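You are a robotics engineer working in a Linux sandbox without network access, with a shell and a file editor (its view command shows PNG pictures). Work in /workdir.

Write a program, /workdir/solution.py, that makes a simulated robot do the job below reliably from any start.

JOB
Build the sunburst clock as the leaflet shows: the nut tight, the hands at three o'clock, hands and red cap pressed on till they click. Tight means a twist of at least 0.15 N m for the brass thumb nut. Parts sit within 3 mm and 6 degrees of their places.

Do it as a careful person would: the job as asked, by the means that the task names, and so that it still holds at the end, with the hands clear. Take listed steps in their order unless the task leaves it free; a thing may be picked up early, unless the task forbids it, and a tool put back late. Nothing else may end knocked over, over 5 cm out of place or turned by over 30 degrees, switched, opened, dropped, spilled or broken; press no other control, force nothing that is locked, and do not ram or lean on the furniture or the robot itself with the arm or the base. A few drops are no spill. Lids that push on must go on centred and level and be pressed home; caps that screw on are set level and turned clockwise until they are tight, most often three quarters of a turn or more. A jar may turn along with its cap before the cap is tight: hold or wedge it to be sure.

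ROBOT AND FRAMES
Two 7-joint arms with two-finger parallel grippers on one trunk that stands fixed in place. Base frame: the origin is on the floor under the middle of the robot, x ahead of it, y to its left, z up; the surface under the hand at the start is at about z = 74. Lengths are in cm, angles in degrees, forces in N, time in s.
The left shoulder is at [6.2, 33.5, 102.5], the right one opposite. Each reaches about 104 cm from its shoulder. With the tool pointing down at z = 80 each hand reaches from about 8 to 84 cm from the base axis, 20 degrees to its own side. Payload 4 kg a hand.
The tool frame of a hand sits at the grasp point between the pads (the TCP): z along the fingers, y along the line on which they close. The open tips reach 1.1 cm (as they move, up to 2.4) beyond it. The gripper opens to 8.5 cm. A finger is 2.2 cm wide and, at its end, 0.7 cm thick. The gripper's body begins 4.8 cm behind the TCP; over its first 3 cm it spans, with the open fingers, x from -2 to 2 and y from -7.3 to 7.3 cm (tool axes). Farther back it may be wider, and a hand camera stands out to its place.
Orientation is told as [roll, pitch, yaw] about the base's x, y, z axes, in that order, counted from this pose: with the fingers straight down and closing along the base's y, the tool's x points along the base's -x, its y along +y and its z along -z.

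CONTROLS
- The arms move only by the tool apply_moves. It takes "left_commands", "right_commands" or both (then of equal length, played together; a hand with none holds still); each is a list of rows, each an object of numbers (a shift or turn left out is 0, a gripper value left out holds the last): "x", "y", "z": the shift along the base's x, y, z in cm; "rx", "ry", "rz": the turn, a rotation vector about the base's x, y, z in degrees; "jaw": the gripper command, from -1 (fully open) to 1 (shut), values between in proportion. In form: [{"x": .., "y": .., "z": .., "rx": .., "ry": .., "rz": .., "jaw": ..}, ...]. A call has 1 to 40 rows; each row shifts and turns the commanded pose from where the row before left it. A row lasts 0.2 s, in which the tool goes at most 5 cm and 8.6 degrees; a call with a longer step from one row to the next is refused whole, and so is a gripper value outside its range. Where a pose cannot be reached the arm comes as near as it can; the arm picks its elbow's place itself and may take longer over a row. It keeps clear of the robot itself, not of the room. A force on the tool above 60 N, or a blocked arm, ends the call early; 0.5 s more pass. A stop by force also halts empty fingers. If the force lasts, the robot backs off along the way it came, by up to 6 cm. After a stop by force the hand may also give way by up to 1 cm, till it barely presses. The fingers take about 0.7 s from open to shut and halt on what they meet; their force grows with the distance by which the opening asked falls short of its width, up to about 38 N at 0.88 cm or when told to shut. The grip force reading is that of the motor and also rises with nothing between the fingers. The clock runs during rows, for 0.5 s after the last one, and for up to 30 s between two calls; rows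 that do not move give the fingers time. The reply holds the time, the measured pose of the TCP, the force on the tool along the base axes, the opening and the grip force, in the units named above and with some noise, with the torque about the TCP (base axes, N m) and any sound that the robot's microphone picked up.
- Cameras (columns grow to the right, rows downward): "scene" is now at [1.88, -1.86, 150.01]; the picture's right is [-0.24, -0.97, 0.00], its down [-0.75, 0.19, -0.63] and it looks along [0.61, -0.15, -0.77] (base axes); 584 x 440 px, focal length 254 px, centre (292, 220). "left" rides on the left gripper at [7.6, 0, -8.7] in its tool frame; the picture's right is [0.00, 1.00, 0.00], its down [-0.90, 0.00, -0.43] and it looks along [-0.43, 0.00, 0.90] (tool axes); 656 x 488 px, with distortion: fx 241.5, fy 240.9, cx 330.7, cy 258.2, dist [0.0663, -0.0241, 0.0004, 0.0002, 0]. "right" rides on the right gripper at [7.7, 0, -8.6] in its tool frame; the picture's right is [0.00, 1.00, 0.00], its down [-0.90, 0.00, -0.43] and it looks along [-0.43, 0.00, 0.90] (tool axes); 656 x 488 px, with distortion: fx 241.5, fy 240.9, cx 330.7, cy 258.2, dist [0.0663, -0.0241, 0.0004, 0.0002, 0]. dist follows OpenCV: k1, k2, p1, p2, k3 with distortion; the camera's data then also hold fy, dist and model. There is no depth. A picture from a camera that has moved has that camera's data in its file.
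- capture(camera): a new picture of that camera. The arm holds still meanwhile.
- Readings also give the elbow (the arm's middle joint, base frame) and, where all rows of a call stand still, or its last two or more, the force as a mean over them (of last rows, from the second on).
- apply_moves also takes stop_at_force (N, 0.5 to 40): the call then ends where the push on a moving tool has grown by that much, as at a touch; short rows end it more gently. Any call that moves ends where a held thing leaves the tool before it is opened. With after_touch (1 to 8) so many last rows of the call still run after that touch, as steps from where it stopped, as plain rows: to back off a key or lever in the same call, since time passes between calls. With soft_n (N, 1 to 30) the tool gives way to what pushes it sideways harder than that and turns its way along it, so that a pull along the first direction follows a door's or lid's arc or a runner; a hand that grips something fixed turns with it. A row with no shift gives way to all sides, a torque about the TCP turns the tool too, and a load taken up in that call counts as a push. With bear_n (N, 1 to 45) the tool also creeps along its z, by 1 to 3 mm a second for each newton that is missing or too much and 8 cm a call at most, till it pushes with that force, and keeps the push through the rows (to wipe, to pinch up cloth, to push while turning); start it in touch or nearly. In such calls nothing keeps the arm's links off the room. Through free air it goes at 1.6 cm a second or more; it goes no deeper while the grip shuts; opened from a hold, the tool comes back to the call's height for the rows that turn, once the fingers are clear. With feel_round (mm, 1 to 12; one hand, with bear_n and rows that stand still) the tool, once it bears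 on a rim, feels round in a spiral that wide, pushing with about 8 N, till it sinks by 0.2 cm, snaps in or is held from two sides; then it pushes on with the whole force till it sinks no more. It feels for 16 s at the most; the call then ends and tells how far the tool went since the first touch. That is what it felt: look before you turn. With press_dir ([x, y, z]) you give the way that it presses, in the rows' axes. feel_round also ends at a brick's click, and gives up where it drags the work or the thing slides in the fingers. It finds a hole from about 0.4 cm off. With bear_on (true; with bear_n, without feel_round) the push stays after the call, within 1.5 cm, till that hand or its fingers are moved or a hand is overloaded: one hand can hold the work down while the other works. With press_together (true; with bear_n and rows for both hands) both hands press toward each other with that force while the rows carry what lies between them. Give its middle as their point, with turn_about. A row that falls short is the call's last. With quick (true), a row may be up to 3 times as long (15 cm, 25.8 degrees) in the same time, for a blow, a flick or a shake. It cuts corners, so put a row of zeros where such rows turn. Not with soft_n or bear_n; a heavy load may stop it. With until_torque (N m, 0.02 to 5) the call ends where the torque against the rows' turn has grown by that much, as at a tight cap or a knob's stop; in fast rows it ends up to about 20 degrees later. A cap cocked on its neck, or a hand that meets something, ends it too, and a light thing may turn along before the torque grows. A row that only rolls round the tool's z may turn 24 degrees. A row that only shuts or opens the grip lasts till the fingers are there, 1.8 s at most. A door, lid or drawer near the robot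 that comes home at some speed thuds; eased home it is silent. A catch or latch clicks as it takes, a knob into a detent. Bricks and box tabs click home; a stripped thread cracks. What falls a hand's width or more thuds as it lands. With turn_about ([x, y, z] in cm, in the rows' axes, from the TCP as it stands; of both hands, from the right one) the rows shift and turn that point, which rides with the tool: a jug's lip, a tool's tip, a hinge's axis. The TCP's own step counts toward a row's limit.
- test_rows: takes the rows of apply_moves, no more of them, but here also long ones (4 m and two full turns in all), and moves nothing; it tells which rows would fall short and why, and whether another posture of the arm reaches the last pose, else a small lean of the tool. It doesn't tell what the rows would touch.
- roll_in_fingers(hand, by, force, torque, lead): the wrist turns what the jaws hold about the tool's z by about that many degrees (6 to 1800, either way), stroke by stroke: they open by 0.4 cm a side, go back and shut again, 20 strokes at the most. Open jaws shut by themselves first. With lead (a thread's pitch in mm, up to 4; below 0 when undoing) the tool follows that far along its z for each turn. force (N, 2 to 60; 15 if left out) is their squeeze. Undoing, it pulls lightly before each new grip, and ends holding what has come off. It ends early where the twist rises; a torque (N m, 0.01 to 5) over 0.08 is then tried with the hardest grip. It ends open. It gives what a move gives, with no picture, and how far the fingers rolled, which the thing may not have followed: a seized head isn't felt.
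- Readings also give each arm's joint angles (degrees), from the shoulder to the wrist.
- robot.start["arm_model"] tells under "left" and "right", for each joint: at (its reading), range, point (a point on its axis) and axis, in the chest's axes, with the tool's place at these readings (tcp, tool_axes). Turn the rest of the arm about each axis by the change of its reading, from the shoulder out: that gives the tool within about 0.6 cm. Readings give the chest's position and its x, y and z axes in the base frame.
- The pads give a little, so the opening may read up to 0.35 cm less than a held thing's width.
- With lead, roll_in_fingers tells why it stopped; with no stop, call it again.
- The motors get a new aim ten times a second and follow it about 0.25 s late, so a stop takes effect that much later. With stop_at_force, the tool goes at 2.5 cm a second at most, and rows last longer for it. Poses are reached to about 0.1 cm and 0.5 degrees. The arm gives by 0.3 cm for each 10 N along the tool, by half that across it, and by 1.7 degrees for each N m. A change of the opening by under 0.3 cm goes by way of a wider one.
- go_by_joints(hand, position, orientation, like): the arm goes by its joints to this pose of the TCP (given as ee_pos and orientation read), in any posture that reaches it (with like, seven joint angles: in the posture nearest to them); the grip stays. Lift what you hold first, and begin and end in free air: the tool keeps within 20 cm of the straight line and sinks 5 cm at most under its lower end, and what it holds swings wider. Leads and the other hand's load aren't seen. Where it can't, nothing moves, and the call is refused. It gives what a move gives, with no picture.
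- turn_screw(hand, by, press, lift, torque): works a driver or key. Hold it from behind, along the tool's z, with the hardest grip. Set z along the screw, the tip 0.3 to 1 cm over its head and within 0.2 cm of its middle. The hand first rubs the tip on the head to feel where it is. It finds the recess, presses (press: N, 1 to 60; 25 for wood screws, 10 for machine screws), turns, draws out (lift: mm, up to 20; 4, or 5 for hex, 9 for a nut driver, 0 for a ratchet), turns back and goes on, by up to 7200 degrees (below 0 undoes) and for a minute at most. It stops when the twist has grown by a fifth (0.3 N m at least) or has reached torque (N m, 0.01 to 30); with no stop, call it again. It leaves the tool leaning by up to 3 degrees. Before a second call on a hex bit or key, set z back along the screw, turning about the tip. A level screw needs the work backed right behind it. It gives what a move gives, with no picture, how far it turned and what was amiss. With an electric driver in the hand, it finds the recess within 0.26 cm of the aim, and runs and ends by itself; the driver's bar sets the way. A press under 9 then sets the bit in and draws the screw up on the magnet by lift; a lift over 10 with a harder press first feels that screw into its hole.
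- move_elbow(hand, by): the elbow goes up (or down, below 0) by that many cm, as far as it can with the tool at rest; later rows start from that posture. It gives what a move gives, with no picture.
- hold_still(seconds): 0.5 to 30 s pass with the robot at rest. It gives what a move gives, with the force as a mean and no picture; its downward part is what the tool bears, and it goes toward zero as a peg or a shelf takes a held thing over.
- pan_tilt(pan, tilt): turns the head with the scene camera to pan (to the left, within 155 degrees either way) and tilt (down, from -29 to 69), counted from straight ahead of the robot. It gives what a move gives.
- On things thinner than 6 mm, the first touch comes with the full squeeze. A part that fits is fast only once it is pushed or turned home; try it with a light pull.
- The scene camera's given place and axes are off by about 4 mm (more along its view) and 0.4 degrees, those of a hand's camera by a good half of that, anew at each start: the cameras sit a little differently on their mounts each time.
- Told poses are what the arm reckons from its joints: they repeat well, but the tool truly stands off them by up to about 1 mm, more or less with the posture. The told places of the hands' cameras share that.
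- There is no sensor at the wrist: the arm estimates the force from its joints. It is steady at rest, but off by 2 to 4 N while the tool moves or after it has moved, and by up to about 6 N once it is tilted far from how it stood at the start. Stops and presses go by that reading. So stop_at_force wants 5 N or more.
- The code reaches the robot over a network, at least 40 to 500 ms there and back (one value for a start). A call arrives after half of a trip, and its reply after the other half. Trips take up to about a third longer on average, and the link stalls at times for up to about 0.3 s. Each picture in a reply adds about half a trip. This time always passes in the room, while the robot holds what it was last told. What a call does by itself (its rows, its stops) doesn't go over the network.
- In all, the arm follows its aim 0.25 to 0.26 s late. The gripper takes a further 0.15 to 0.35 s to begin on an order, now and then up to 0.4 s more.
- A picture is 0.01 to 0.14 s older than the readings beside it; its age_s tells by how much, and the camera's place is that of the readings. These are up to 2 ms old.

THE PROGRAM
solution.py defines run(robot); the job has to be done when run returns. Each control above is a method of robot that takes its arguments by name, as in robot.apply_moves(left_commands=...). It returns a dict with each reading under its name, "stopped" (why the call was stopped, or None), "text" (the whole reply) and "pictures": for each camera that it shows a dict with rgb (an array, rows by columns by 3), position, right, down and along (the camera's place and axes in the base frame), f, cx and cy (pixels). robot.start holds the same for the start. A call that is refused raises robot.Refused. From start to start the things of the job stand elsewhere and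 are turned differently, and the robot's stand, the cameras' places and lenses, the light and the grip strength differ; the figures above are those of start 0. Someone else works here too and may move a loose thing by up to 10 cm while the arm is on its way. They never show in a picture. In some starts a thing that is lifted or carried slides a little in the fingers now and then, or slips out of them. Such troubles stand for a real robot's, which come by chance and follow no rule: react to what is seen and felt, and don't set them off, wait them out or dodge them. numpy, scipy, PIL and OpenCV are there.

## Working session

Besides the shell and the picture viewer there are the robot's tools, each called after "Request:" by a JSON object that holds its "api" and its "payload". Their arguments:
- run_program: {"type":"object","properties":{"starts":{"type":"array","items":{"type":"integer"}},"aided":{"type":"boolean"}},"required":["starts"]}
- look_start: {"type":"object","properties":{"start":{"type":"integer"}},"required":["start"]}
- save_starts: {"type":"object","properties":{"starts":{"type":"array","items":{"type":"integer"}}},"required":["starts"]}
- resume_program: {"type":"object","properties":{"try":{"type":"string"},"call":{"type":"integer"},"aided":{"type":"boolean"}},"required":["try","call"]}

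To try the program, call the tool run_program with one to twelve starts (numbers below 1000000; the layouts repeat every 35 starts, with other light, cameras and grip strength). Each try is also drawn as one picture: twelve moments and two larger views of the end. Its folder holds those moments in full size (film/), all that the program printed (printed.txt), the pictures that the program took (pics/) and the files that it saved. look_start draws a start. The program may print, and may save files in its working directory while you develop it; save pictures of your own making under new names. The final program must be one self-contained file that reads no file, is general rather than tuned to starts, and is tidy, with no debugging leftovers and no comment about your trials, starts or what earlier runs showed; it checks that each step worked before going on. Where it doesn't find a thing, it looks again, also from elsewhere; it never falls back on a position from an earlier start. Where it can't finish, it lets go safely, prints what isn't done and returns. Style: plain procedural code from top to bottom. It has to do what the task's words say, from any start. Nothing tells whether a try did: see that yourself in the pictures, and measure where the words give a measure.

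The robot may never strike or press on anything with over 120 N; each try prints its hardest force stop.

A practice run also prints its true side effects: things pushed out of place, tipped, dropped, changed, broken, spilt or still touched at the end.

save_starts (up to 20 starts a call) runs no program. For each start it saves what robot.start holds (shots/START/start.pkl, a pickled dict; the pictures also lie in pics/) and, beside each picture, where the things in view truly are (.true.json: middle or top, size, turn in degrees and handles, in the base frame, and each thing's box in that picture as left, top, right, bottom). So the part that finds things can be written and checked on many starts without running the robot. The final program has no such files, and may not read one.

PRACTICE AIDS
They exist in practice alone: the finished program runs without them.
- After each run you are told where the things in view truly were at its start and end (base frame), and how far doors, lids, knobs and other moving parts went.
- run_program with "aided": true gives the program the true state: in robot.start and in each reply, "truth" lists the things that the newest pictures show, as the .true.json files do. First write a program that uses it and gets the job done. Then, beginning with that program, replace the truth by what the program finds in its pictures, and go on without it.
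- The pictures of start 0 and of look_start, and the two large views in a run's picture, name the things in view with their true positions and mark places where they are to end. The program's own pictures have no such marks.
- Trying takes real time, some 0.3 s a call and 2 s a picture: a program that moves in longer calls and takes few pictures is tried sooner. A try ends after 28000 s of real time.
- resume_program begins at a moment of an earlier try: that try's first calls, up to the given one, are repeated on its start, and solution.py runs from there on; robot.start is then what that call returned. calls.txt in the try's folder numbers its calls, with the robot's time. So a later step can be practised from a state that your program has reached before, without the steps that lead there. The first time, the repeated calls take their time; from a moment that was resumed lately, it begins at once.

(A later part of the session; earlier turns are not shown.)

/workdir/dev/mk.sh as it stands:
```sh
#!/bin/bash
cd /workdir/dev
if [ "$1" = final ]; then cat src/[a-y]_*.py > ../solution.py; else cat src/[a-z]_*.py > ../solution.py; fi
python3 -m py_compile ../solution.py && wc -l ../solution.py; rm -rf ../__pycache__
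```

```bash
cd /workdir; cat dev/src/c_arm.py dev/src/d_look.py dev/src/e_plan.py
```

```text
# ---------------------------------------------------------------- moving the arm in use

SHOULDER = {"left": np.array([6.2, 33.5, 102.5]), "right": np.array([6.2, -33.5, 102.5])}
SIDE = {"left": -1, "right": 1}
UPPER_ARM, FOREARM, WRIST_TO_TOOL = 42.1, 31.4, 30.95
WRIST_DISCS = np.array([(-4, 0, -8, 6), (-5, 0, -14, 6), (-6, 0, -22, 7)])  # under a strongly leaning hand
OPEN = 8.5
OUT_OF_REACH = "the arm does not get there"


def reading(name):
    return np.array(S.reply[f"{S.hand}_{name}"])


def told_tool():
    axes = Rotation.from_euler("xyz", reading("orientation"), degrees=True).as_matrix()
    return pose(axes @ DOWN, reading("ee_pos"))


def tool():
    return S.drift[S.hand] @ told_tool()


def load_pose():
    return tool() @ S.hold


def posture(hand, T):
    """For tool poses T: the wrist's distance and bearing from the shoulder, its roll and its bend."""
    wrist = T[..., :3, 3] - WRIST_TO_TOOL * T[..., :3, 2] - SHOULDER[hand]
    reach, bearing = np.linalg.norm(wrist, axis=-1), np.arctan2(wrist[..., 1], wrist[..., 0])
    cosine = (reach ** 2 + FOREARM ** 2 - UPPER_ARM ** 2) / (2 * reach * FOREARM)
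    slope = np.arcsin(wrist[..., 2] / reach) - np.arccos(np.clip(cosine, -1, 1))
    forearm = np.stack([np.cos(slope) * np.cos(bearing), np.cos(slope) * np.sin(bearing), np.sin(slope)], -1)
    roll = wrap(SIDE[hand] * (yaw_of(T[..., :3, :3] @ DOWN) - np.degrees(bearing)), 180)
    return reach, np.degrees(bearing), roll, np.degrees(np.arccos((forearm * T[..., :3, 2]).sum(-1)))


def strain(hand, T):
    """How near the tool poses are to the arm's limits; infinite beyond them."""
    reach, _, roll, bend = posture(hand, T)
    nearness = ramp(reach, 69, 71.5) + 2 * ramp(np.abs(roll - 180), 115, 155) + ramp(bend, 100, 108)
    return np.where((reach > 30) & (reach < 71.5) & (np.abs(roll - 180) < 155) & (bend < 108), nearness, np.inf)


def gripper_discs(width):
    """Level discs (x, y, z and radius in the tool's frame) that cover the gripper from below."""
    half, tip = width / 2, tip_length(width)
    finger = np.array([(x, half + 0.4, tip, 0.55) for x in (-1.1, 0, 1.1)]
                      + [(0, half + 1, tip - 1.5, 1.3), (0, half + 2.5, tip - 3.2, 1.7), (0, 5.5, -4, 2.3)])
    return np.r_[finger, finger * [1, -1, 1, 1], [(0, 0, -4.6, 2.5), (4, 0, -5.8, 3), (7.6, 0, -6.5, 3.5)]]


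def part_discs(name, T):
    """The same for a part at the pose T."""
    bumps = np.array(PARTS[name].bumps)
    return np.c_[apply(T, bumps[:, :3] * [1, 1, 0]), bumps[:, 2]]


def carried(T, discs):
    return np.einsum("...ij,kj->...ki", T[..., :3, :3], discs[:, :3]) + T[..., None, :3, 3]


def clearance(T, discs, margin=0.0, skip=None):
    """The least height of the discs over what stands under them, for poses T."""
    points = carried(T, discs)
    return (points[..., 2] - height_at(points, discs[:, 3] + margin, skip)).min(-1)


def poses_between(start, goal, step, swing):
    """Tool poses in steps of at most step cm and swing degrees; the wrist rolls the way it can."""
    (_, bearing, roll, _), (_, goal_bearing, goal_roll, _) = posture(S.hand, start), posture(S.hand, goal)
    yaws = np.array([bearing + SIDE[S.hand] * wrap(roll, reading("joint angles")[6] + 180),
                     goal_bearing + SIDE[S.hand] * goal_roll])
    leans = [turn_of(T[:3, :3] @ DOWN @ turn(-yaw * UP)) for T, yaw in zip((start, goal), yaws)]
    angle = abs(yaws[1] - yaws[0]) + np.linalg.norm(leans[1] - leans[0])
    count = int(max(np.linalg.norm((goal - start)[:3, 3]) / step, angle / swing)) + 2
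    axes = turn(np.linspace(*leans, count)) @ turn(np.linspace(*yaws, count)[:, None] * UP) @ DOWN
    return pose(axes, np.linspace(start[:3, 3], goal[:3, 3], count))


def aimed():
    return S.drift[S.hand] @ S.aim[S.hand]


def note(reply, anew=False):
    """Keep a reply and the pose that the arm is holding to. Tells what ended the call early."""
    S.reply, S.heard = reply, S.heard + str(reply.get("heard") or "")
    told = told_tool()
    step = np.r_[(told - S.aim[S.hand])[:3, 3], turn_of(told[:3, :3] @ S.aim[S.hand][:3, :3].T)]
    short = not anew and (np.linalg.norm(step[:3]) > 0.5 or np.linalg.norm(step[3:]) > 2)
    stopped = reply["stopped"] or (OUT_OF_REACH if short else None)
    S.aim[S.hand] = told if anew or stopped else nudged(S.aim[S.hand], 0.25 * step, told[:3, 3])
    return stopped


def send(rows, **options):
    stopped = note(S.robot.apply_moves(**{f"{S.hand}_commands": rows}, **options))
    if S.load and reading("grip_width") < 0.3:
        name, S.where[S.load], S.load = S.load, load_pose(), None
        raise Trouble(f"the {PARTS[name].title} slipped out of the fingers")
    return stopped


def follow(way, width=None, **limits):
    """Move the tool through these poses. Tells why it stopped early, if it did."""
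    way = list(inverse(S.drift[S.hand]) @ np.array(way))
    while way:
        rows, aim = [], S.aim[S.hand]
        for T in way[:38]:
            shift, spin = np.round([(T - aim)[:3, 3], turn_of(T[:3, :3] @ aim[:3, :3].T)], 2)
            aim = pose(turn(spin) @ aim[:3, :3], aim[:3, 3] + shift)
            rows.append(dict(zip(("x", "y", "z", "rx", "ry", "rz"), np.r_[shift, spin].tolist())))
        if width is not None:
            rows[0]["jaw"] = 1 - 2 * width / OPEN
        S.aim[S.hand], way = aim, way[38:]
        stopped = send(rows + [{}, {}], **limits)
        if stopped:
            return stopped


def move(goal, step=1.0, swing=4.0, **limits):
    return follow(poses_between(aimed(), goal, step, swing)[1:], **limits)


def set_fingers(width):
    send([{"jaw": 1 - 2 * width / OPEN}])


def travel(goal, width=None):
    """Go to the goal over whatever stands in the way; a load is carried slowly and low."""
    step, swing, height = (1.5, 5, 1.2) if S.load else (3.3, 8, 3)
    discs = np.r_[gripper_discs(reading("grip_width")), gripper_discs(width or reading("grip_width"))]
    if S.load:
        discs = np.r_[discs, part_discs(S.load, S.hold)]
        height += PARTS[S.load].radius * np.linalg.norm(load_pose()[2, :2])
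    for _ in range(2):
        way = poses_between(aimed(), goal, step, swing)
        lifts = np.maximum(height - clearance(way, discs, 2.0, S.load), BOARD_TOP + 2.4 + height - way[:, 2, 3])
        lifts = ndimage.maximum_filter1d(np.maximum(lifts, 0), 3)
        index = np.arange(len(way))
        lifts = (lifts - 0.9 * step * np.abs(index[:, None] - index)).max(1)
        rise = [raised(way[0], z) for z in np.linspace(0, lifts[0], int(lifts[0] / step) + 2)[1:]]
        sink = [raised(goal, z) for z in np.linspace(lifts[-1], 0, int(lifts[-1] / step) + 2)]
        across = [raised(T, z) for T, z in zip(way, lifts)]
        stopped = follow(rise + across + sink) if width is None else follow(rise) or follow(across + sink, width)
        if stopped != OUT_OF_REACH:
            break
    if stopped:
        raise Trouble(stopped)


def rest_pose(hand):
    return pose(turn(SIDE[hand] * 90 * UP) @ DOWN, SHOULDER[hand] + [38, -12 * SIDE[hand], -4])


def unfold():
    """Bring the arm to its rest pose with the elbow up, however it stood."""
    rest = rest_pose(S.hand)
    _, bearing, roll, _ = posture(S.hand, rest)
    try:
        note(S.robot.go_by_joints(hand=S.hand, position=rest[:3, 3].tolist(),
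                                  orientation=[0, 0, float(yaw_of(rest[:3, :3] @ DOWN))],
                                  like=[float(SIDE[S.hand] * bearing), 16, 0, 100, 0, 64, float(roll - 180)]), True)
    except S.robot.Refused:
        move(rest, 4, 8)


# ---------------------------------------------------------------- looking

def take_picture():
    """A picture of the hand's camera, placed where the arm reckons it to be."""
    view = make_view(S.robot.capture(camera=S.hand)["pictures"][S.hand])
    view.told = told_tool() @ S.lens[S.hand]
    view.camera = S.bias[S.hand] @ view.told @ S.mount.get(S.hand, np.eye(4))
    view.tool, view.width = S.bias[S.hand] @ told_tool(), reading("grip_width")
    sort_colours(view)
    return view


def look():
    """A picture placed by the board's grid, which also tells how far the arm's readings are off."""
    view = take_picture()
    reckoned = view.camera
    enough = locate_camera(view, 0.12) > 30
    correction = view.camera @ inverse(reckoned)
    if not enough or np.linalg.norm((correction @ view.tool - view.tool)[:3, 3]) > 0.45:
        correction = np.eye(4)
    view.camera, view.tool = correction @ reckoned, correction @ view.tool
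    S.drift[S.hand] = correction @ S.bias[S.hand]
    return view


def go_to_see(point, roll, offset):
    """Bring the point to this offset in the tool's frame, leaning no more than the reach requires."""
    outward = unit((point - SHOULDER[S.hand]) * [1, 1, 0])
    yaw = np.degrees(np.arctan2(outward[1], outward[0])) + SIDE[S.hand] * roll
    for lean in range(0, 65, 5):
        axes = turn(lean * np.cross(outward, UP)) @ turn(yaw * UP) @ DOWN
        T = pose(axes, point - axes @ offset)
        T = raised(T, max(3 - clearance(T, gripper_discs(OPEN), 2.0), BOARD_TOP + SPINDLE + 3.5 - T[2, 3], 0))
        if posture(S.hand, T)[0] < 70.5:
            break
    travel(T, OPEN)


def find_board():
    pan, tilt = S.reply["head pan, tilt"]
    for more in (0, 30, -30, 60, -60):
        S.reply = S.robot.pan_tilt(pan=pan + more, tilt=tilt)
        S.board, share = board_in(make_view(S.robot.capture(camera="scene")["pictures"]["scene"]))
        if share > 0.5:
            return
    raise Trouble("the project board is not to be seen")


def circle_round(point):
    """Three pictures of a point on the board, with the hand rolled a third of a turn between them."""
    views = []
    for roll in (60, 180, 300):
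        go_to_see(point, roll + 12 * (S.troubles % 3), [0, 0, 14])
        views.append(take_picture())
    return views


def calibrate(views):
    """From views placed by the grid, work out how the camera truly sits on the hand."""
    if min([locate_camera(view, 0.4) for view in views]) < 30:
        raise Trouble("the board's grid is not to be seen")

    def unpack(p):
        return nudged(np.eye(4), np.r_[p[:3], 0, 0, p[3]], S.board[:3, 3]), pose(turn(p[7:]), p[4:7])

    def misfit(p):
        bias, mount = unpack(p)
        errors = [inverse(view.camera) @ bias @ view.told @ mount for view in views]
        return np.concatenate([np.r_[E[:3, 3] / 0.04, turn_of(E[:3, :3]) / 0.1] for E in errors]
                              + [p / [1, 1, 0.05, 2, 0.25, 0.25, 0.25, 0.3, 0.3, 0.3]])

    fit = least_squares(misfit, np.zeros(10))
    if np.abs(fit.fun).max() > 8:
        raise Trouble("the views of the grid disagree")
    S.bias[S.hand], S.mount[S.hand] = unpack(fit.x)


def find_movement():
    """Fix the board's place by the movement in its cradle, and measure the movement."""
    find_board()
    S.hand = S.main = min(SIDE, key=lambda hand: np.linalg.norm(S.board[:3, 3] - SHOULDER[hand]))
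    S.bias[S.hand], S.mount = np.eye(4), {}
    views = circle_round(apply(S.board, [0, -1, 0]))
    sightings = [T for T, score in (detect("movement", view) for view in views) if score > 0.35]
    if len(sightings) < 2:
        raise Trouble("the movement is not to be seen")
    place = np.mean([T[:3, 3] for T in sightings], 0)
    S.board = pose(S.board[:3, :3], place) @ inverse(CRADLE)
    calibrate(views)
    T, score = refine("movement", views, S.board @ CRADLE, LYING)
    if score < 0.35 or apart(T, S.board @ CRADLE) > 0.6:
        raise Trouble("the movement is not in its cradle")
    S.where["movement"] = quarter_turn(views, T, 2.4, pin_shine)[0]
    return True


def use(hand):
    """Go on with this arm; the other one makes room."""
    if hand != S.hand:
        travel(rest_pose(S.hand))
        S.hand = hand
    if hand not in S.mount:
        spots = apply(S.board, [[x, -4, 0] for x in range(-32, 33, 4)])
        calibrate(circle_round(min(spots, key=lambda spot: np.linalg.norm(spot - SHOULDER[hand]))))


def survey(names):
    """Look over the board, from other sides too, till these parts are found."""
    best = {name: 0.28 if PARTS[name].plate else 0.42 for name in names}
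    for roll, y in ((180, 0), (110, -8), (250, 8)):
        for x in (0, 26, -28):
            use(S.main)
            go_to_see(apply(S.board, [x, y, 0]), roll, [6, 0, 22])
            view = look()
            for name in names:
                T, score = detect(name, view)
                if score > best[name]:
                    S.where[name], best[name] = T, score
        if all(name in S.where for name in names):
            break
    return True


def inspect(name):
    """Measure from close by and from two sides how the part lies; search for it where it has gone."""
    span = PARTS[name].span
    for rolls in ((225, 135), (270, 180), (90, 180), (135, 225)):
        if name not in S.where:
            survey([name])
        views, sightings = [], []
        for roll in rolls if name in S.where else ():
            place = S.where[name][:3, 3]
            distance = {hand: np.linalg.norm((place - SHOULDER[hand])[:2]) for hand in SIDE}
            use(S.main if distance[S.main] < 86 else min(SIDE, key=distance.get))
            go_to_see(place, roll, [0.9 + 0.37 * span, 0, 8.4 + 0.5 * span])
            view = look()
            T, score = detect(name, view)
            if score > (0.25 if PARTS[name].plate else 0.4):
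                S.where[name] = T
                views.append(view)
                sightings.append(T)
        if len(views) == 2:
            T, score = measure(name, views, sightings)
            if score > 0.45:
                S.where[name] = T
                return
        if not views:
            S.where.pop(name, None)
    raise Trouble(f"the {PARTS[name].title} is not to be found")


# ---------------------------------------------------------------- planning

def seat_of(name):
    return S.where["movement"] @ level_pose(0, 0, PARTS[name].seat)


def opening_for(name):
    return PARTS[name].width + 1.6


def grasps(name):
    """Tool poses in the part's frame that hold it, how awkward each is, and which suit mounting."""
    part, found = PARTS[name], []
    for handle in part.handles:
        facing = np.degrees(np.arctan2(-handle[1], -handle[0])) if part.plate else part.pointer or 0
        for twist, lean in product(range(-180, 180, 15), (0, 5, 10, 15, 20, 30, 40, -10, -20)):
            axes = turn((facing + twist + 180) * UP) @ turn([0, lean, 0]) @ DOWN
            off_middle = np.clip(-lean / 30, -0.5, 0.5)
            height = 0.2 + (1.1 - abs(off_middle)) * abs(np.sin(np.radians(lean)))
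            if height > 0.5 + 0.15 * part.plate:
                continue
            grasp = pose(axes, handle + height * UP - axes @ [off_middle, 0, tip_length(part.width)])
            askew = abs(twist) * bool(part.marks)
            suits = askew <= 135 if part.plate else lean == 0 and askew <= 60
            found.append((grasp, abs(lean) / 10 + askew / 40, suits))
    return [np.array(column) for column in zip(*found)]


def effort(hand, name, tools, lift):
    """How hard it is to hold the part with the tool at these poses, coming from lift cm above."""
    discs = gripper_discs(opening_for(name))
    cost = np.maximum(strain(hand, tools), strain(hand, raised(tools, lift)))
    for margin, least, penalty in ((-0.45, 0.08, np.inf), (-0.2, 0.08, 4), (0, 0.08, 6), (0.6, 0.08, 1),
                                   (2, -7, 4)):
        left = np.isfinite(cost)
        cost[left] += np.where(clearance(tools[left], discs, margin, name) < least, penalty, 0)
    for failed in S.failed:
        alike = np.einsum("...ij,ij", tools[..., :3, :3], failed[:3, :3]) > 1 + 2 * np.cos(np.radians(35))
        cost += 2 * (alike & (np.linalg.norm((tools - failed)[..., :3, 3], axis=-1) < 2))
    return cost


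def room_from_sunburst(name, T):
    """How far the part at poses T is from the rim of the mounted sunburst."""
    discs = part_discs(name, np.eye(4))
    gaps = np.linalg.norm(carried(T, discs)[..., :2] - S.where["movement"][:2, 3], axis=-1) - discs[:, 3]
    return gaps.min(-1) - PARTS["sunburst"].span + 99 * (name == "sunburst")


def free_places(name):
    """Poses at which the part could be set down on the board, with their costs, the best first."""
    now, discs = S.where[name], part_discs(name, np.eye(4))
    x, y, spin = np.mgrid[-36:37:2, -12:13:2, -180:180:30].reshape(3, -1)
    places = pose(turn((yaw_of(now) + spin)[:, None] * UP), apply(S.board, np.c_[x, y, 0 * x]))
    room = room_from_sunburst(name, places)
    overhang = np.maximum(np.abs(x) - BOARD_HALF[0], np.abs(y) - BOARD_HALF[1]) + PARTS[name].span
    free = (clearance(raised(places, 0.1), discs, 1.3, name) > 0) & (room > 1.7) & (overhang < 2)
    cramped = (clearance(raised(places, 0.1), discs, 3.0, name) < 0) * 1.5 + ramp(room, 3.5, 1.7)
    costs = np.linalg.norm((places - now)[:, :2, 3], axis=1) / 10 + np.abs(spin) / 90
    costs += cramped + 2 * ramp(overhang, -8, 2)
    return [(costs[i], places[i]) for i in costs.argsort() if free[i]][:600]


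def plan_righting(name):
    """For a part on its rim: the arm, the grasp, and a leaning pose from which it settles on its base."""
    part = PARTS[name]
    grasp = pose(turn([0, 90, 0]) @ DOWN, [tip_length(part.width) - 0.55, 0, part.height / 2 + 0.45])
    costs, places = (np.array(column) for column in zip(*free_places(name)))
    places = places @ pose(turn([0, -30, 0]), [0, 0, 0.15 + part.radius / 2])
    costs[clearance(places @ grasp, WRIST_DISCS) < 1] = np.inf
    totals = {hand: effort(hand, name, S.where[name] @ grasp[None], 3) + effort(hand, name, places @ grasp, 3)
              + costs + 2 * (hand != S.main) for hand in SIDE}
    hand = min(SIDE, key=lambda hand: totals[hand].min())
    if np.isinf(totals[hand].min()):
        raise Trouble(f"the {part.title} cannot be set upright where it lies")
    return hand, grasp, places[totals[hand].argmin()]


def plan(name, to_clock):
    """Choose the arm and the grasp, and the pose to bring the part to: its seat or a handier place."""
    part, now = PARTS[name], S.where[name]
    holds, awkward, suits = grasps(name)
    spins = np.array([0] if part.marks else range(-180, 180, 15))
    seats = seat_of(name) @ pose(turn(spins[:, None] * UP), 0)
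    spinning = np.abs(wrap(yaw_of(seats) - yaw_of(now)))[:, None] / 180
    taking, mounting, best = {}, {}, (np.inf,)
    for hand in SIDE:
        handling = awkward + 2 * (hand != S.main)
        taking[hand] = handling + effort(hand, name, now @ holds, 3)
        seating = spinning + effort(hand, name, seats[:, None] @ holds, SPINDLE + 1.2 - part.seat)
        mounting[hand] = np.where(suits, handling + seating.min(0), np.inf)
        direct = taking[hand] + np.where(suits, seating.min(0), np.inf)
        i = direct.argmin()
        if to_clock and (tilt_of(now) < 3 or on_shaft(now)) and direct[i] < best[0]:
            best = direct[i], hand, holds[i], seats[seating[:, i].argmin()]
    least = sum(min(costs[hand].min() for hand in SIDE) for costs in (taking, mounting))
    for cost, T in free_places(name) if np.isfinite(least) and not on_shaft(now) else ():
        if 1 + cost + least > best[0]:
            break
        there = {hand: effort(hand, name, T @ holds, 3) for hand in SIDE}
        onward = min((there[hand] + mounting[hand]).min() for hand in SIDE)
        for hand in SIDE:
            totals = 1 + cost + taking[hand] + there[hand] + onward
            if totals.min() < best[0]:
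                best = totals.min(), hand, holds[totals.argmin()], T
    if len(best) == 1:
        raise Trouble(f"the {part.title} cannot be grasped where it lies")
    return best[1:]
```

```bash
cd /workdir; cat dev/src/f_job.py dev/src/z_log.py
```

```text
# ---------------------------------------------------------------- handling the parts

def holding(name):
    return abs(reading("grip_width") - PARTS[name].width) < 0.35 and reading("gripper_force") > 5


def take_hold(name, grasp):
    """Shut the fingers on the part, after a last look from just above it."""
    part = PARTS[name]
    S.failed.append(S.where[name] @ grasp)
    travel(raised(S.where[name] @ grasp, 3), opening_for(name))
    T, score = refine(name, [look()], S.where[name], LYING)
    if score < 0.35 or apart(T, S.where[name]) > 0.6:
        raise Trouble(f"the {part.title} is no longer where it was")
    S.where[name] = T
    if move(T @ grasp, 0.5, stop_at_force=10) and (tool() - T @ grasp)[2, 3] > 0.3:
        raise Trouble(f"the fingers met something on their way to the {part.title}")
    set_fingers(0)
    if not holding(name):
        raise Trouble(f"the fingers missed the {part.title}")
    S.failed.pop()
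    S.load, S.hold = name, inverse(tool()) @ T
    S.hold[1, 3] -= min(apply(S.hold, part.handles), key=np.linalg.norm)[1]


def draw_clear():
    """Draw a load that lies under the sunburst's rays out from there."""
    room = room_from_sunburst(S.load, load_pose())
    if "sunburst" in S.done and room < 0.3 and load_pose()[2, 3] < BOARD_TOP + 0.8:
        way_out = (0.5 - room) * away_from_clock(load_pose())
        move(level_pose(*way_out[:2], 0.15) @ aimed(), 0.3, stop_at_force=10)


def check_load():
    """See how the load sits in the fingers."""
    part, view = PARTS[S.load], look()
    spread = (0.5, 0.5, 0.5, 5, 5, 5) if part.plate else (0.3, 0.3, 0.03, 0.01, 0.01, 10)
    handle = apply(view.tool, min(apply(S.hold, part.handles), key=np.linalg.norm))
    T, score = refine_turned(S.load, [view], view.tool @ S.hold, handle, spread)
    slid, slid_score = refine(S.load, [view], T, (0.4, 0.4, 0.4, 0.01, 0.01, 10))
    if slid_score > score + 0.15 and abs(slid[2, 3] - T[2, 3]) < 0.8:
        T, score = slid, slid_score
    if not holding(S.load) or score < 0.25:
        raise Trouble(f"the {part.title} is not in the fingers as it should be")
    S.hold = inverse(view.tool) @ T


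def line_up(target):
    """Correct the tool's pose till the load is seen at the target."""
    for _ in range(3):
        check_load()
        miss = inverse(target) @ aimed() @ S.hold
        if move(target @ inverse(S.hold), 0.5, 2, stop_at_force=12):
            raise Trouble(f"the {PARTS[S.load].title} cannot be lined up")
        if np.linalg.norm(miss[:2, 3]) < 0.15 and np.linalg.norm(turn_of(miss[:3, :3])) < 1.5:
            return


def lower(target, force):
    """Lower the load to the target, or till it bears with this force. Tells how far above it is."""
    move(target @ inverse(S.hold), 0.25, 2, stop_at_force=force)
    return load_pose()[2, 3] - target[2, 3]


def let_go():
    """Open the fingers a little and draw the hand up."""
    if S.load:
        S.where[S.load], S.load = load_pose(), None
    set_fingers(min(reading("grip_width") + 1.3, OPEN))
    move(raised(aimed(), 3))


def set_down(place):
    travel(raised(place, 1) @ inverse(S.hold))
    check_load()
    lower(place, 6)
    let_go()


def thread_on(name, seat):
    """Bring the load over the shaft and down along it."""
    part = PARTS[name]
    if not on_shaft(load_pose()):
        above = raised(seat, SPINDLE + 0.5 - part.seat)
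        travel(above @ inverse(S.hold))
        line_up(above)
    if part.marks:
        nearly = raised(seat, 3.3 - part.seat if part.plate else 0.7)
        if lower(nearly, 8) < 0.3:
            line_up(nearly)
    end = raised(seat, THREAD * (name == "nut"))
    lower(raised(end, 0 if part.plate else -1.2), 8)
    for _ in range(0 if part.plate else 2):
        if load_pose()[2, 3] > end[2, 3] + 0.35:
            send([{}] * 3, bear_n=4, feel_round=4)
            lower(raised(end, -1.2), 8)
    if load_pose()[2, 3] > end[2, 3] + 0.45:
        raise Trouble(f"the {part.title} does not go down the shaft")


def has_clicked():
    """Whether the part being mounted has snapped in since it last popped off."""
    return any(sound in S.heard.split("pop")[-1] for sound in ("snap", "click"))


def press_home(name):
    """Press the load on till it clicks and let it go. If it is not fast then, press on its top."""
    if not has_clicked():
        move(raised(aimed(), -1.8), 0.1, stop_at_force=16)
    let_go()
    if not has_clicked():
        top = raised(seat_of(name), PARTS[name].height + tip_length(0.9))[:3, 3]
        onto = pose(aimed()[:3, :3], top)
        set_fingers(0.9)
        move(raised(onto, 2))
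        move(raised(onto, -1.2), 0.15, stop_at_force=16)
        move(raised(onto, 3))
    if not has_clicked():
        raise Trouble(f"the {PARTS[name].title} did not click")


def tighten():
    """Run the nut down its thread, then measure the twist that it stands with the hardest grip.

    The wrist starts from the middle of its range, so that it is free to turn clockwise.
    """
    nut = PARTS["nut"]
    S.where["nut"], S.load = seat_of("nut"), None
    ready = raised(pose(DOWN, seat_of("nut")[:3, 3]), 0.4 + tip_length(nut.width))
    ready = ready @ level_pose(0, 0, 0, 160 - posture(S.hand, ready)[1])
    set_fingers(nut.width + 1.2)
    for _ in range(6):
        move(ready, 1, 8)
        if note(S.robot.roll_in_fingers(hand=S.hand, by=720, force=15, torque=0.2, lead=10 * PITCH), True):
            break
    for torque in (0.25, 0.2, 0.17):
        move(ready, 1, 8)
        set_fingers(0)
        if holding("nut") and "torque" in str(move(ready @ level_pose(0, 0, 0, 45), 1, 1.5, until_torque=torque)):
            return
        set_fingers(nut.width + 1.2)
    raise Trouble("the thumb nut does not get tight")


def look_at_clock(name):
    """Two views of the place of this part."""
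    span, views = PARTS[name].span, []
    for roll in (225, 135):
        go_to_see(seat_of(name)[:3, 3], roll, [0.9 + 0.2 * span, 0, 8.4 + 0.4 * span])
        views.append(look())
    return views


def is_seated(name, views, least=0.33, askew=3.6):
    """Whether the part sits in its place. On the shaft, it also tells where the shaft now stands."""
    seat = seat_of(name)
    T, score = refine_turned(name, views, seat, seat[:3, 3], FREE if PARTS[name].plate else SLIDING)
    if score < least or apart(T, seat) > 0.45:
        return False
    S.where[name] = T
    S.where["movement"][:2, 3] = T[:2, 3]
    return abs(T[2, 3] - seat[2, 3]) < 0.25 and np.linalg.norm(turn_of(seat[:3, :3].T @ T[:3, :3])) < askew


def follow_face():
    """Tightening drags the face round a little; let the hands' places go along with it."""
    seat = seat_of("face")
    T, score = refine_turned("face", look_at_clock("face"), seat, seat[:3, 3], SLIDING)
    if score < 0.4:
        return False
    drag = yaw_of(inverse(seat) @ T)
    S.where["movement"] = S.where["movement"] @ level_pose(0, 0, 0, drag - np.clip(drag / 2, -1.5, 1.5))
    return True


def recover(trouble):
    """Put down what is still held and draw the open hand up; straighten out an arm that got stuck."""
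    if S.load and (not on_shaft(load_pose()) or load_pose()[2, 3] > BOARD_TOP + SPINDLE - 0.5):
        S.where[S.load] = load_pose()
        goals = [raised(T, 1) @ inverse(S.hold) for _, T in free_places(S.load)]
        for goal in [T for T in goals if np.isfinite(effort(S.hand, S.load, T[None], 3)[0])][:1]:
            with suppress(Trouble):
                travel(goal)
    if S.load:
        with suppress(Trouble):
            lower(raised(load_pose(), TABLE_TOP - load_pose()[2, 3]), 6)
    let_go()
    if str(trouble) == OUT_OF_REACH:
        move(raised(aimed(), 8), 3)
        move(pose(aimed()[:3, :3], rest_pose(S.hand)[:3, 3]), 3)
        unfold()


def bring(name, to_clock):
    """One go at moving the part: to its seat if it can be, else to a handier place."""
    inspect(name)
    if tilt_of(S.where[name]) > 60 and not PARTS[name].marks:
        hand, grasp, goal = plan_righting(name)
    elif to_clock or room_from_sunburst(name, S.where[name]) < 1.3:
        hand, grasp, goal = plan(name, to_clock)
    else:
        return True
    use(hand)
    take_hold(name, grasp)
    draw_clear()
    check_load()
    if not on_shaft(goal):
        set_down(goal)
        return False
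    thread_on(name, goal)
    if name == "nut":
        tighten()
    if PARTS[name].clicks:
        press_home(name)
    else:
        let_go()
    return is_seated(name, look_at_clock(name))


def persist(step, *arguments):
    """Repeat a step till it has worked, or give it up."""
    reason, S.troubles = "it does not come out right", 0
    for _ in range(12):
        try:
            if step(*arguments):
                return
        except (Trouble, S.robot.Refused) as trouble:
            reason, S.troubles = trouble, S.troubles + 1
            recover(trouble)
    raise Trouble(reason)


def run(robot):
    vars(S).update(robot=robot, reply=robot.start, where={}, done=[], failed=[], troubles=0, load=None,
                   heard="", aim={}, lens={}, mount={}, bias={}, drift={})
    for S.hand in SIDE:
        S.lens[S.hand] = inverse(told_tool()) @ make_view(robot.start["pictures"][S.hand]).camera
        S.bias[S.hand] = S.drift[S.hand] = np.eye(4)
        S.aim[S.hand] = told_tool()
    try:
        for S.hand in SIDE:
            unfold()
        persist(find_movement)
        persist(survey, ORDER)
        for name in ORDER:
            if name not in S.where or room_from_sunburst(name, S.where[name]) < 2:
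                persist(bring, name, False)
        for name in ORDER:
            S.heard = ""
            persist(bring, name, True)
            S.done.append(name)
            if name == "nut":
                persist(follow_face)
        views = look_at_clock("minute")
        for name in ("sunburst", "face", "hour", "minute"):
            if not is_seated(name, views, 0.2, 5.5):
                S.done.remove(name)
        if S.done != ORDER:
            raise Trouble("it has not stayed in its place")
    except (Trouble, robot.Refused) as trouble:
        print(f"Not done: {', '.join(PARTS[name].title for name in ORDER if name not in S.done)}; {trouble}.")
    if "movement" in S.where:
        with suppress(Trouble, robot.Refused):
            go_to_see(seat_of("cap")[:3, 3], 180, [4, 0, 16])


# ---- development logging
import pickle, time, traceback
_KEY={'gold sunburst':'sunburst','marble clock face':'face','purple spacer ring':'ring','brass thumb nut':'nut','short hour hand':'hour','long minute hand':'minute','red shaft cap':'cap','clock movement':'movement'}
_D=SimpleNamespace(truth={},calls=0,views=[],depth=0,lines=[],last={},handled=None)
def _p(*a):
    line=' '.join(str(x) for x in a); _D.lines.append('%3d %5.0f '%(_D.calls,S.reply.get('t',0))+'  '*_D.depth+line)
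def _true(name):
    t=_D.truth.get(name)
    if not t: return None
    return t
def _cmp(name,T):
    t=_true(name); c=apply(T,{'hour':(1.4,0,.4),'minute':(0,2.25,.4),'sunburst':(0,0,.85),'face':(0,0,.85),'movement':(0,0,3.5)}.get(name,(0,0,PARTS[name].height/2)))
    s='%s yaw %.1f tilt %.1f'%(c.round(2),yaw_of(T),tilt_of(T))
    if t: s+=' | true %s %s %s err %s'%(t['centre'],t['yaw'],t['tilt'],(c-t['centre']).round(2))
    return s
class _Proxy:
    def __init__(self,r): self._r=r; self.start=r.start; self.Refused=r.Refused
    def __getattr__(self,k):
        f=getattr(self._r,k)
        def g(**a):
            _D.calls+=1
            try: r=f(**a)
            except self._r.Refused as e: _p('REFUSED',k,e); raise
            if k=='capture':
                _D.truth={_KEY.get(t['name']):t for t in r.get('truth') or []}
                for n,t in _D.truth.items():
                    if n in _D.last and n and n!=_D.handled and np.linalg.norm(np.subtract(t['centre'],_D.last[n][0]))>0.8:
                        _p('MOVED',n,_D.last[n][0],'call',_D.last[n][1],'->',t['centre'],t['tilt'])
                    _D.last[n]=(t['centre'],_D.calls)
                if not S.load and _D.handled in _D.truth: _D.handled=None
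            if S.load: _D.handled=S.load
            if k=='capture': pass
            elif r.get('stopped') or r.get('heard') or k=='roll_in_fingers':
                _p('~',k[:5],str(r.get('stopped')).split(';')[0].replace('the force on the tool changed by as much as was asked','force').replace('stopped in ',''),r.get('heard'),r.get('fingers rolled',''),r[S.hand+'_ee_pos'],'F',r[S.hand+'_force'],'M',r[S.hand+'_moment'],'w',r[S.hand+'_grip_width'])
            return r
        return g
def _wrap(name,after=None,quiet=False):
    f=globals()[name]
    def g(*a,**k):
        if not quiet: _p(name,*[x for x in a if isinstance(x,(str,bool,int))]); _D.depth+=1
        try: r=f(*a,**k)
        except Trouble as e:
            if not getattr(e,'shown',0): _p('TROUBLE',e); e.shown=1
            raise
        finally:
            if not quiet: _D.depth-=1
        if after:
            t=after(r,*a)
            if t: _p(' ',name,'->',t)
        return r
    globals()[name]=g
def _keep(v,*a):
    d=(v.tool@inverse(S.bias[S.hand]@v.told@inverse(S.lens[S.hand])))
    _D.views.append(dict(call=_D.calls,hand=S.hand,camera=v.camera,tool=v.tool,width=v.width,truth=_D.truth,load=S.load,hold=getattr(S,'hold',None),where=dict(S.where),done=list(S.done),board=S.board))
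    _D.drift=(apply(d,v.tool[:3,3])-v.tool[:3,3]).round(2)
def _rq(r,name,*a): _D.q=r[1]
_wrap('look',_keep,True); _wrap('refine',_rq,True); _wrap('refine_turned',_rq,True)
_wrap('unfold',lambda r:str(reading('joint angles')),True)
_wrap('find_board',lambda r:'%s %.0f'%(S.board[:3,3],yaw_of(S.board)),True)
_wrap('calibrate',lambda r,v:'%s bias %s %.2f mount %s %s'%(S.hand,(apply(S.bias[S.hand],S.board[:3,3])-S.board[:3,3]).round(2),yaw_of(S.bias[S.hand]),S.mount[S.hand][:3,3].round(2),turn_of(S.mount[S.hand][:3,:3]).round(2)),True)
_wrap('find_movement',lambda r,*a:_cmp('movement',S.where['movement'])+' q %.2f board yaw %.1f'%(_D.q,yaw_of(S.board)),True)
_wrap('survey',lambda r,n:str({k:apply(inverse(S.board),S.where[k][:3,3])[:2].round().tolist() if k in S.where else None for k in n}),True)
_wrap('measure',lambda r,n,*a:_cmp(n,r[0])+' q %.2f'%r[1],True)
_wrap('plan',lambda r,n,c:'%s lean %.0f roll %.0f %s'%(r[0],np.degrees(np.arccos(min(1,-r[1][2,2]))),posture(r[0],S.where[n]@r[1])[2],'seat' if on_shaft(r[2]) else apply(inverse(S.board),r[2][:3,3])[:2].round()),True)
_wrap('plan_righting',lambda r,n:'%s roll %.0f to %s'%(r[0],posture(r[0],S.where[n]@r[1])[2],apply(inverse(S.board),r[2][:3,3])[:2].round()),True)
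_wrap('take_hold',lambda r,n,g:'w %s q %.2f drift %s'%(reading('grip_width'),_D.q,_D.drift),True)
def _held(r):
    h=min(apply(S.hold,PARTS[S.load].handles),key=np.linalg.norm)
    return _cmp(S.load,load_pose())+' q %.2f h %s d %s'%(_D.q,h.round(2),_D.drift)
_wrap('check_load',_held,True)
_wrap('lower',lambda r,*a:'gap %.2f z %.2f'%(r,load_pose()[2,3]),True)
_wrap('is_seated',lambda r,n,*a:str(r)+' '+_cmp(n,S.where[n])+' q %.2f'%_D.q,True)
_wrap('inspect',None,True); _wrap('go_to_see',None,True)
for _n in ('bring','recover','tighten','press_home','set_down'): _wrap(_n)
_run=run
def run(robot):
    t0=time.process_time()
    try: _run(_Proxy(robot))
    except Exception: _D.lines.append(traceback.format_exc()); print(traceback.format_exc()[-600:])
    finally:
        open('log.txt','w').write('\n'.join(_D.lines)+'\n'); pickle.dump(_D.views,open('views.pkl','wb'))
        print('done',S.done,'t %.0f cpu %.0f calls %d'%(S.reply.get('t',0),time.process_time()-t0,_D.calls)); print('\n'.join([' '.join(l.split())[:110] for l in _D.lines if 'TROUBLE' in l or 'REFUSED' in l or '-> False' in l or 'MOVED' in l if 'slipped' not in l and 'drop' not in l][:5]))
```

```bash
cd /workdir; dev/mk.sh; cat dev/chk.py; cat dev/lg.sh; cat dev/slips.py
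```

```text
1423 ../solution.py
import sys,glob,pickle,re,numpy as np
Z=dict(sunburst=77.3,face=77.8,ring=77.8,nut=78.7,hour=79.8,minute=80.7,cap=81.7)
for d in sorted(glob.glob(f'/workdir/runs/{sys.argv[1]}_*'),key=lambda d:int(d.split('start')[1])):
    V=pickle.load(open(d+'/views.pkl','rb')); T={}
    for v in V: T.update(v['truth'])
    m=V[0]['truth'].get('movement') or T['movement']; y0=m['yaw']; bad=[n for n in Z if n not in T or abs(T[n]['centre'][2]-Z[n])>0.11]
    L=open(d+'/log.txt').read()
    q=re.findall(r'is_seated -> True.* q ([\d.]+)',L); hq={}
    print(d.split('start')[1],'BAD'+str(bad) if bad else 'ok','mv',T['movement']['yaw']-y0,[T[n]['yaw']-y0 for n in ('sunburst','face','hour','minute') if n in T],'q',' '.join(x[1:] for x in q),'feel',L.count('it sank')+L.count('felt'),'tw',re.findall(r'row (\d+)[^\n]*torque grew',L))
#!/bin/bash
# lg.sh run from to [grep -v pattern]
awk -v a=$2 -v b=$3 '$1>=a && $1<=b' /workdir/runs/$1/log.txt | sed -E 's/ +/ /g; s/\[ /[/g; s/ \]/]/g; s/ d \[[^]]*\]//; s/ drift \[[^]]*\]//; s/the commanded pose.*//; s/ -> / /; s/ \((left|right) hand\)//; s/ None//g; s/ yaw / y/; s/ tilt / t/' | cut -d' ' -f1- | cut -c1-200
import sys,glob,pickle,re,numpy as np
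for d in sorted(sum([glob.glob(f'/workdir/runs/{a}_*') for a in sys.argv[1:]],[])):
    try: L=open(d+'/log.txt').read().split('\n')
    except: continue
    V=pickle.load(open(d+'/views.pkl','rb')); calls={int(l.split()[0]):float(l.split()[1]) for l in open(d+'/calls.txt')}
    for i,l in enumerate(L):
        if 'left the tool' in l and '~' in l:
            c=int(l.split()[0]); v=[v for v in V if v['call']<c][-1]; n=v['load']; pos=np.array(eval(re.search(r'\[[^\]]*\]',l).group(0)))
            after=[w['truth'][n] for w in V if w['call']>c and n in w['truth']][0]; m=v['where']['movement'][:2,3]; b=np.array(v['truth'][n]['centre'])
            print(d.split('/')[-1],n,re.search(r'row \d+',l).group(0),'dt %.1f'%(calls[c]-calls[v['call']]),'up %.1f'%(pos[2]-v['tool'][2,3]),'went %.1f'%np.linalg.norm(pos[:2]-v['tool'][:2,3]),'| from shaft %.0f -> %.0f'%(np.linalg.norm(b[:2]-m),np.linalg.norm(after['centre'][:2]-m)),'moved %.1f'%np.linalg.norm(b[:2]-after['centre'][:2]),'tilt',after['tilt'],'z',after['centre'][2])
```

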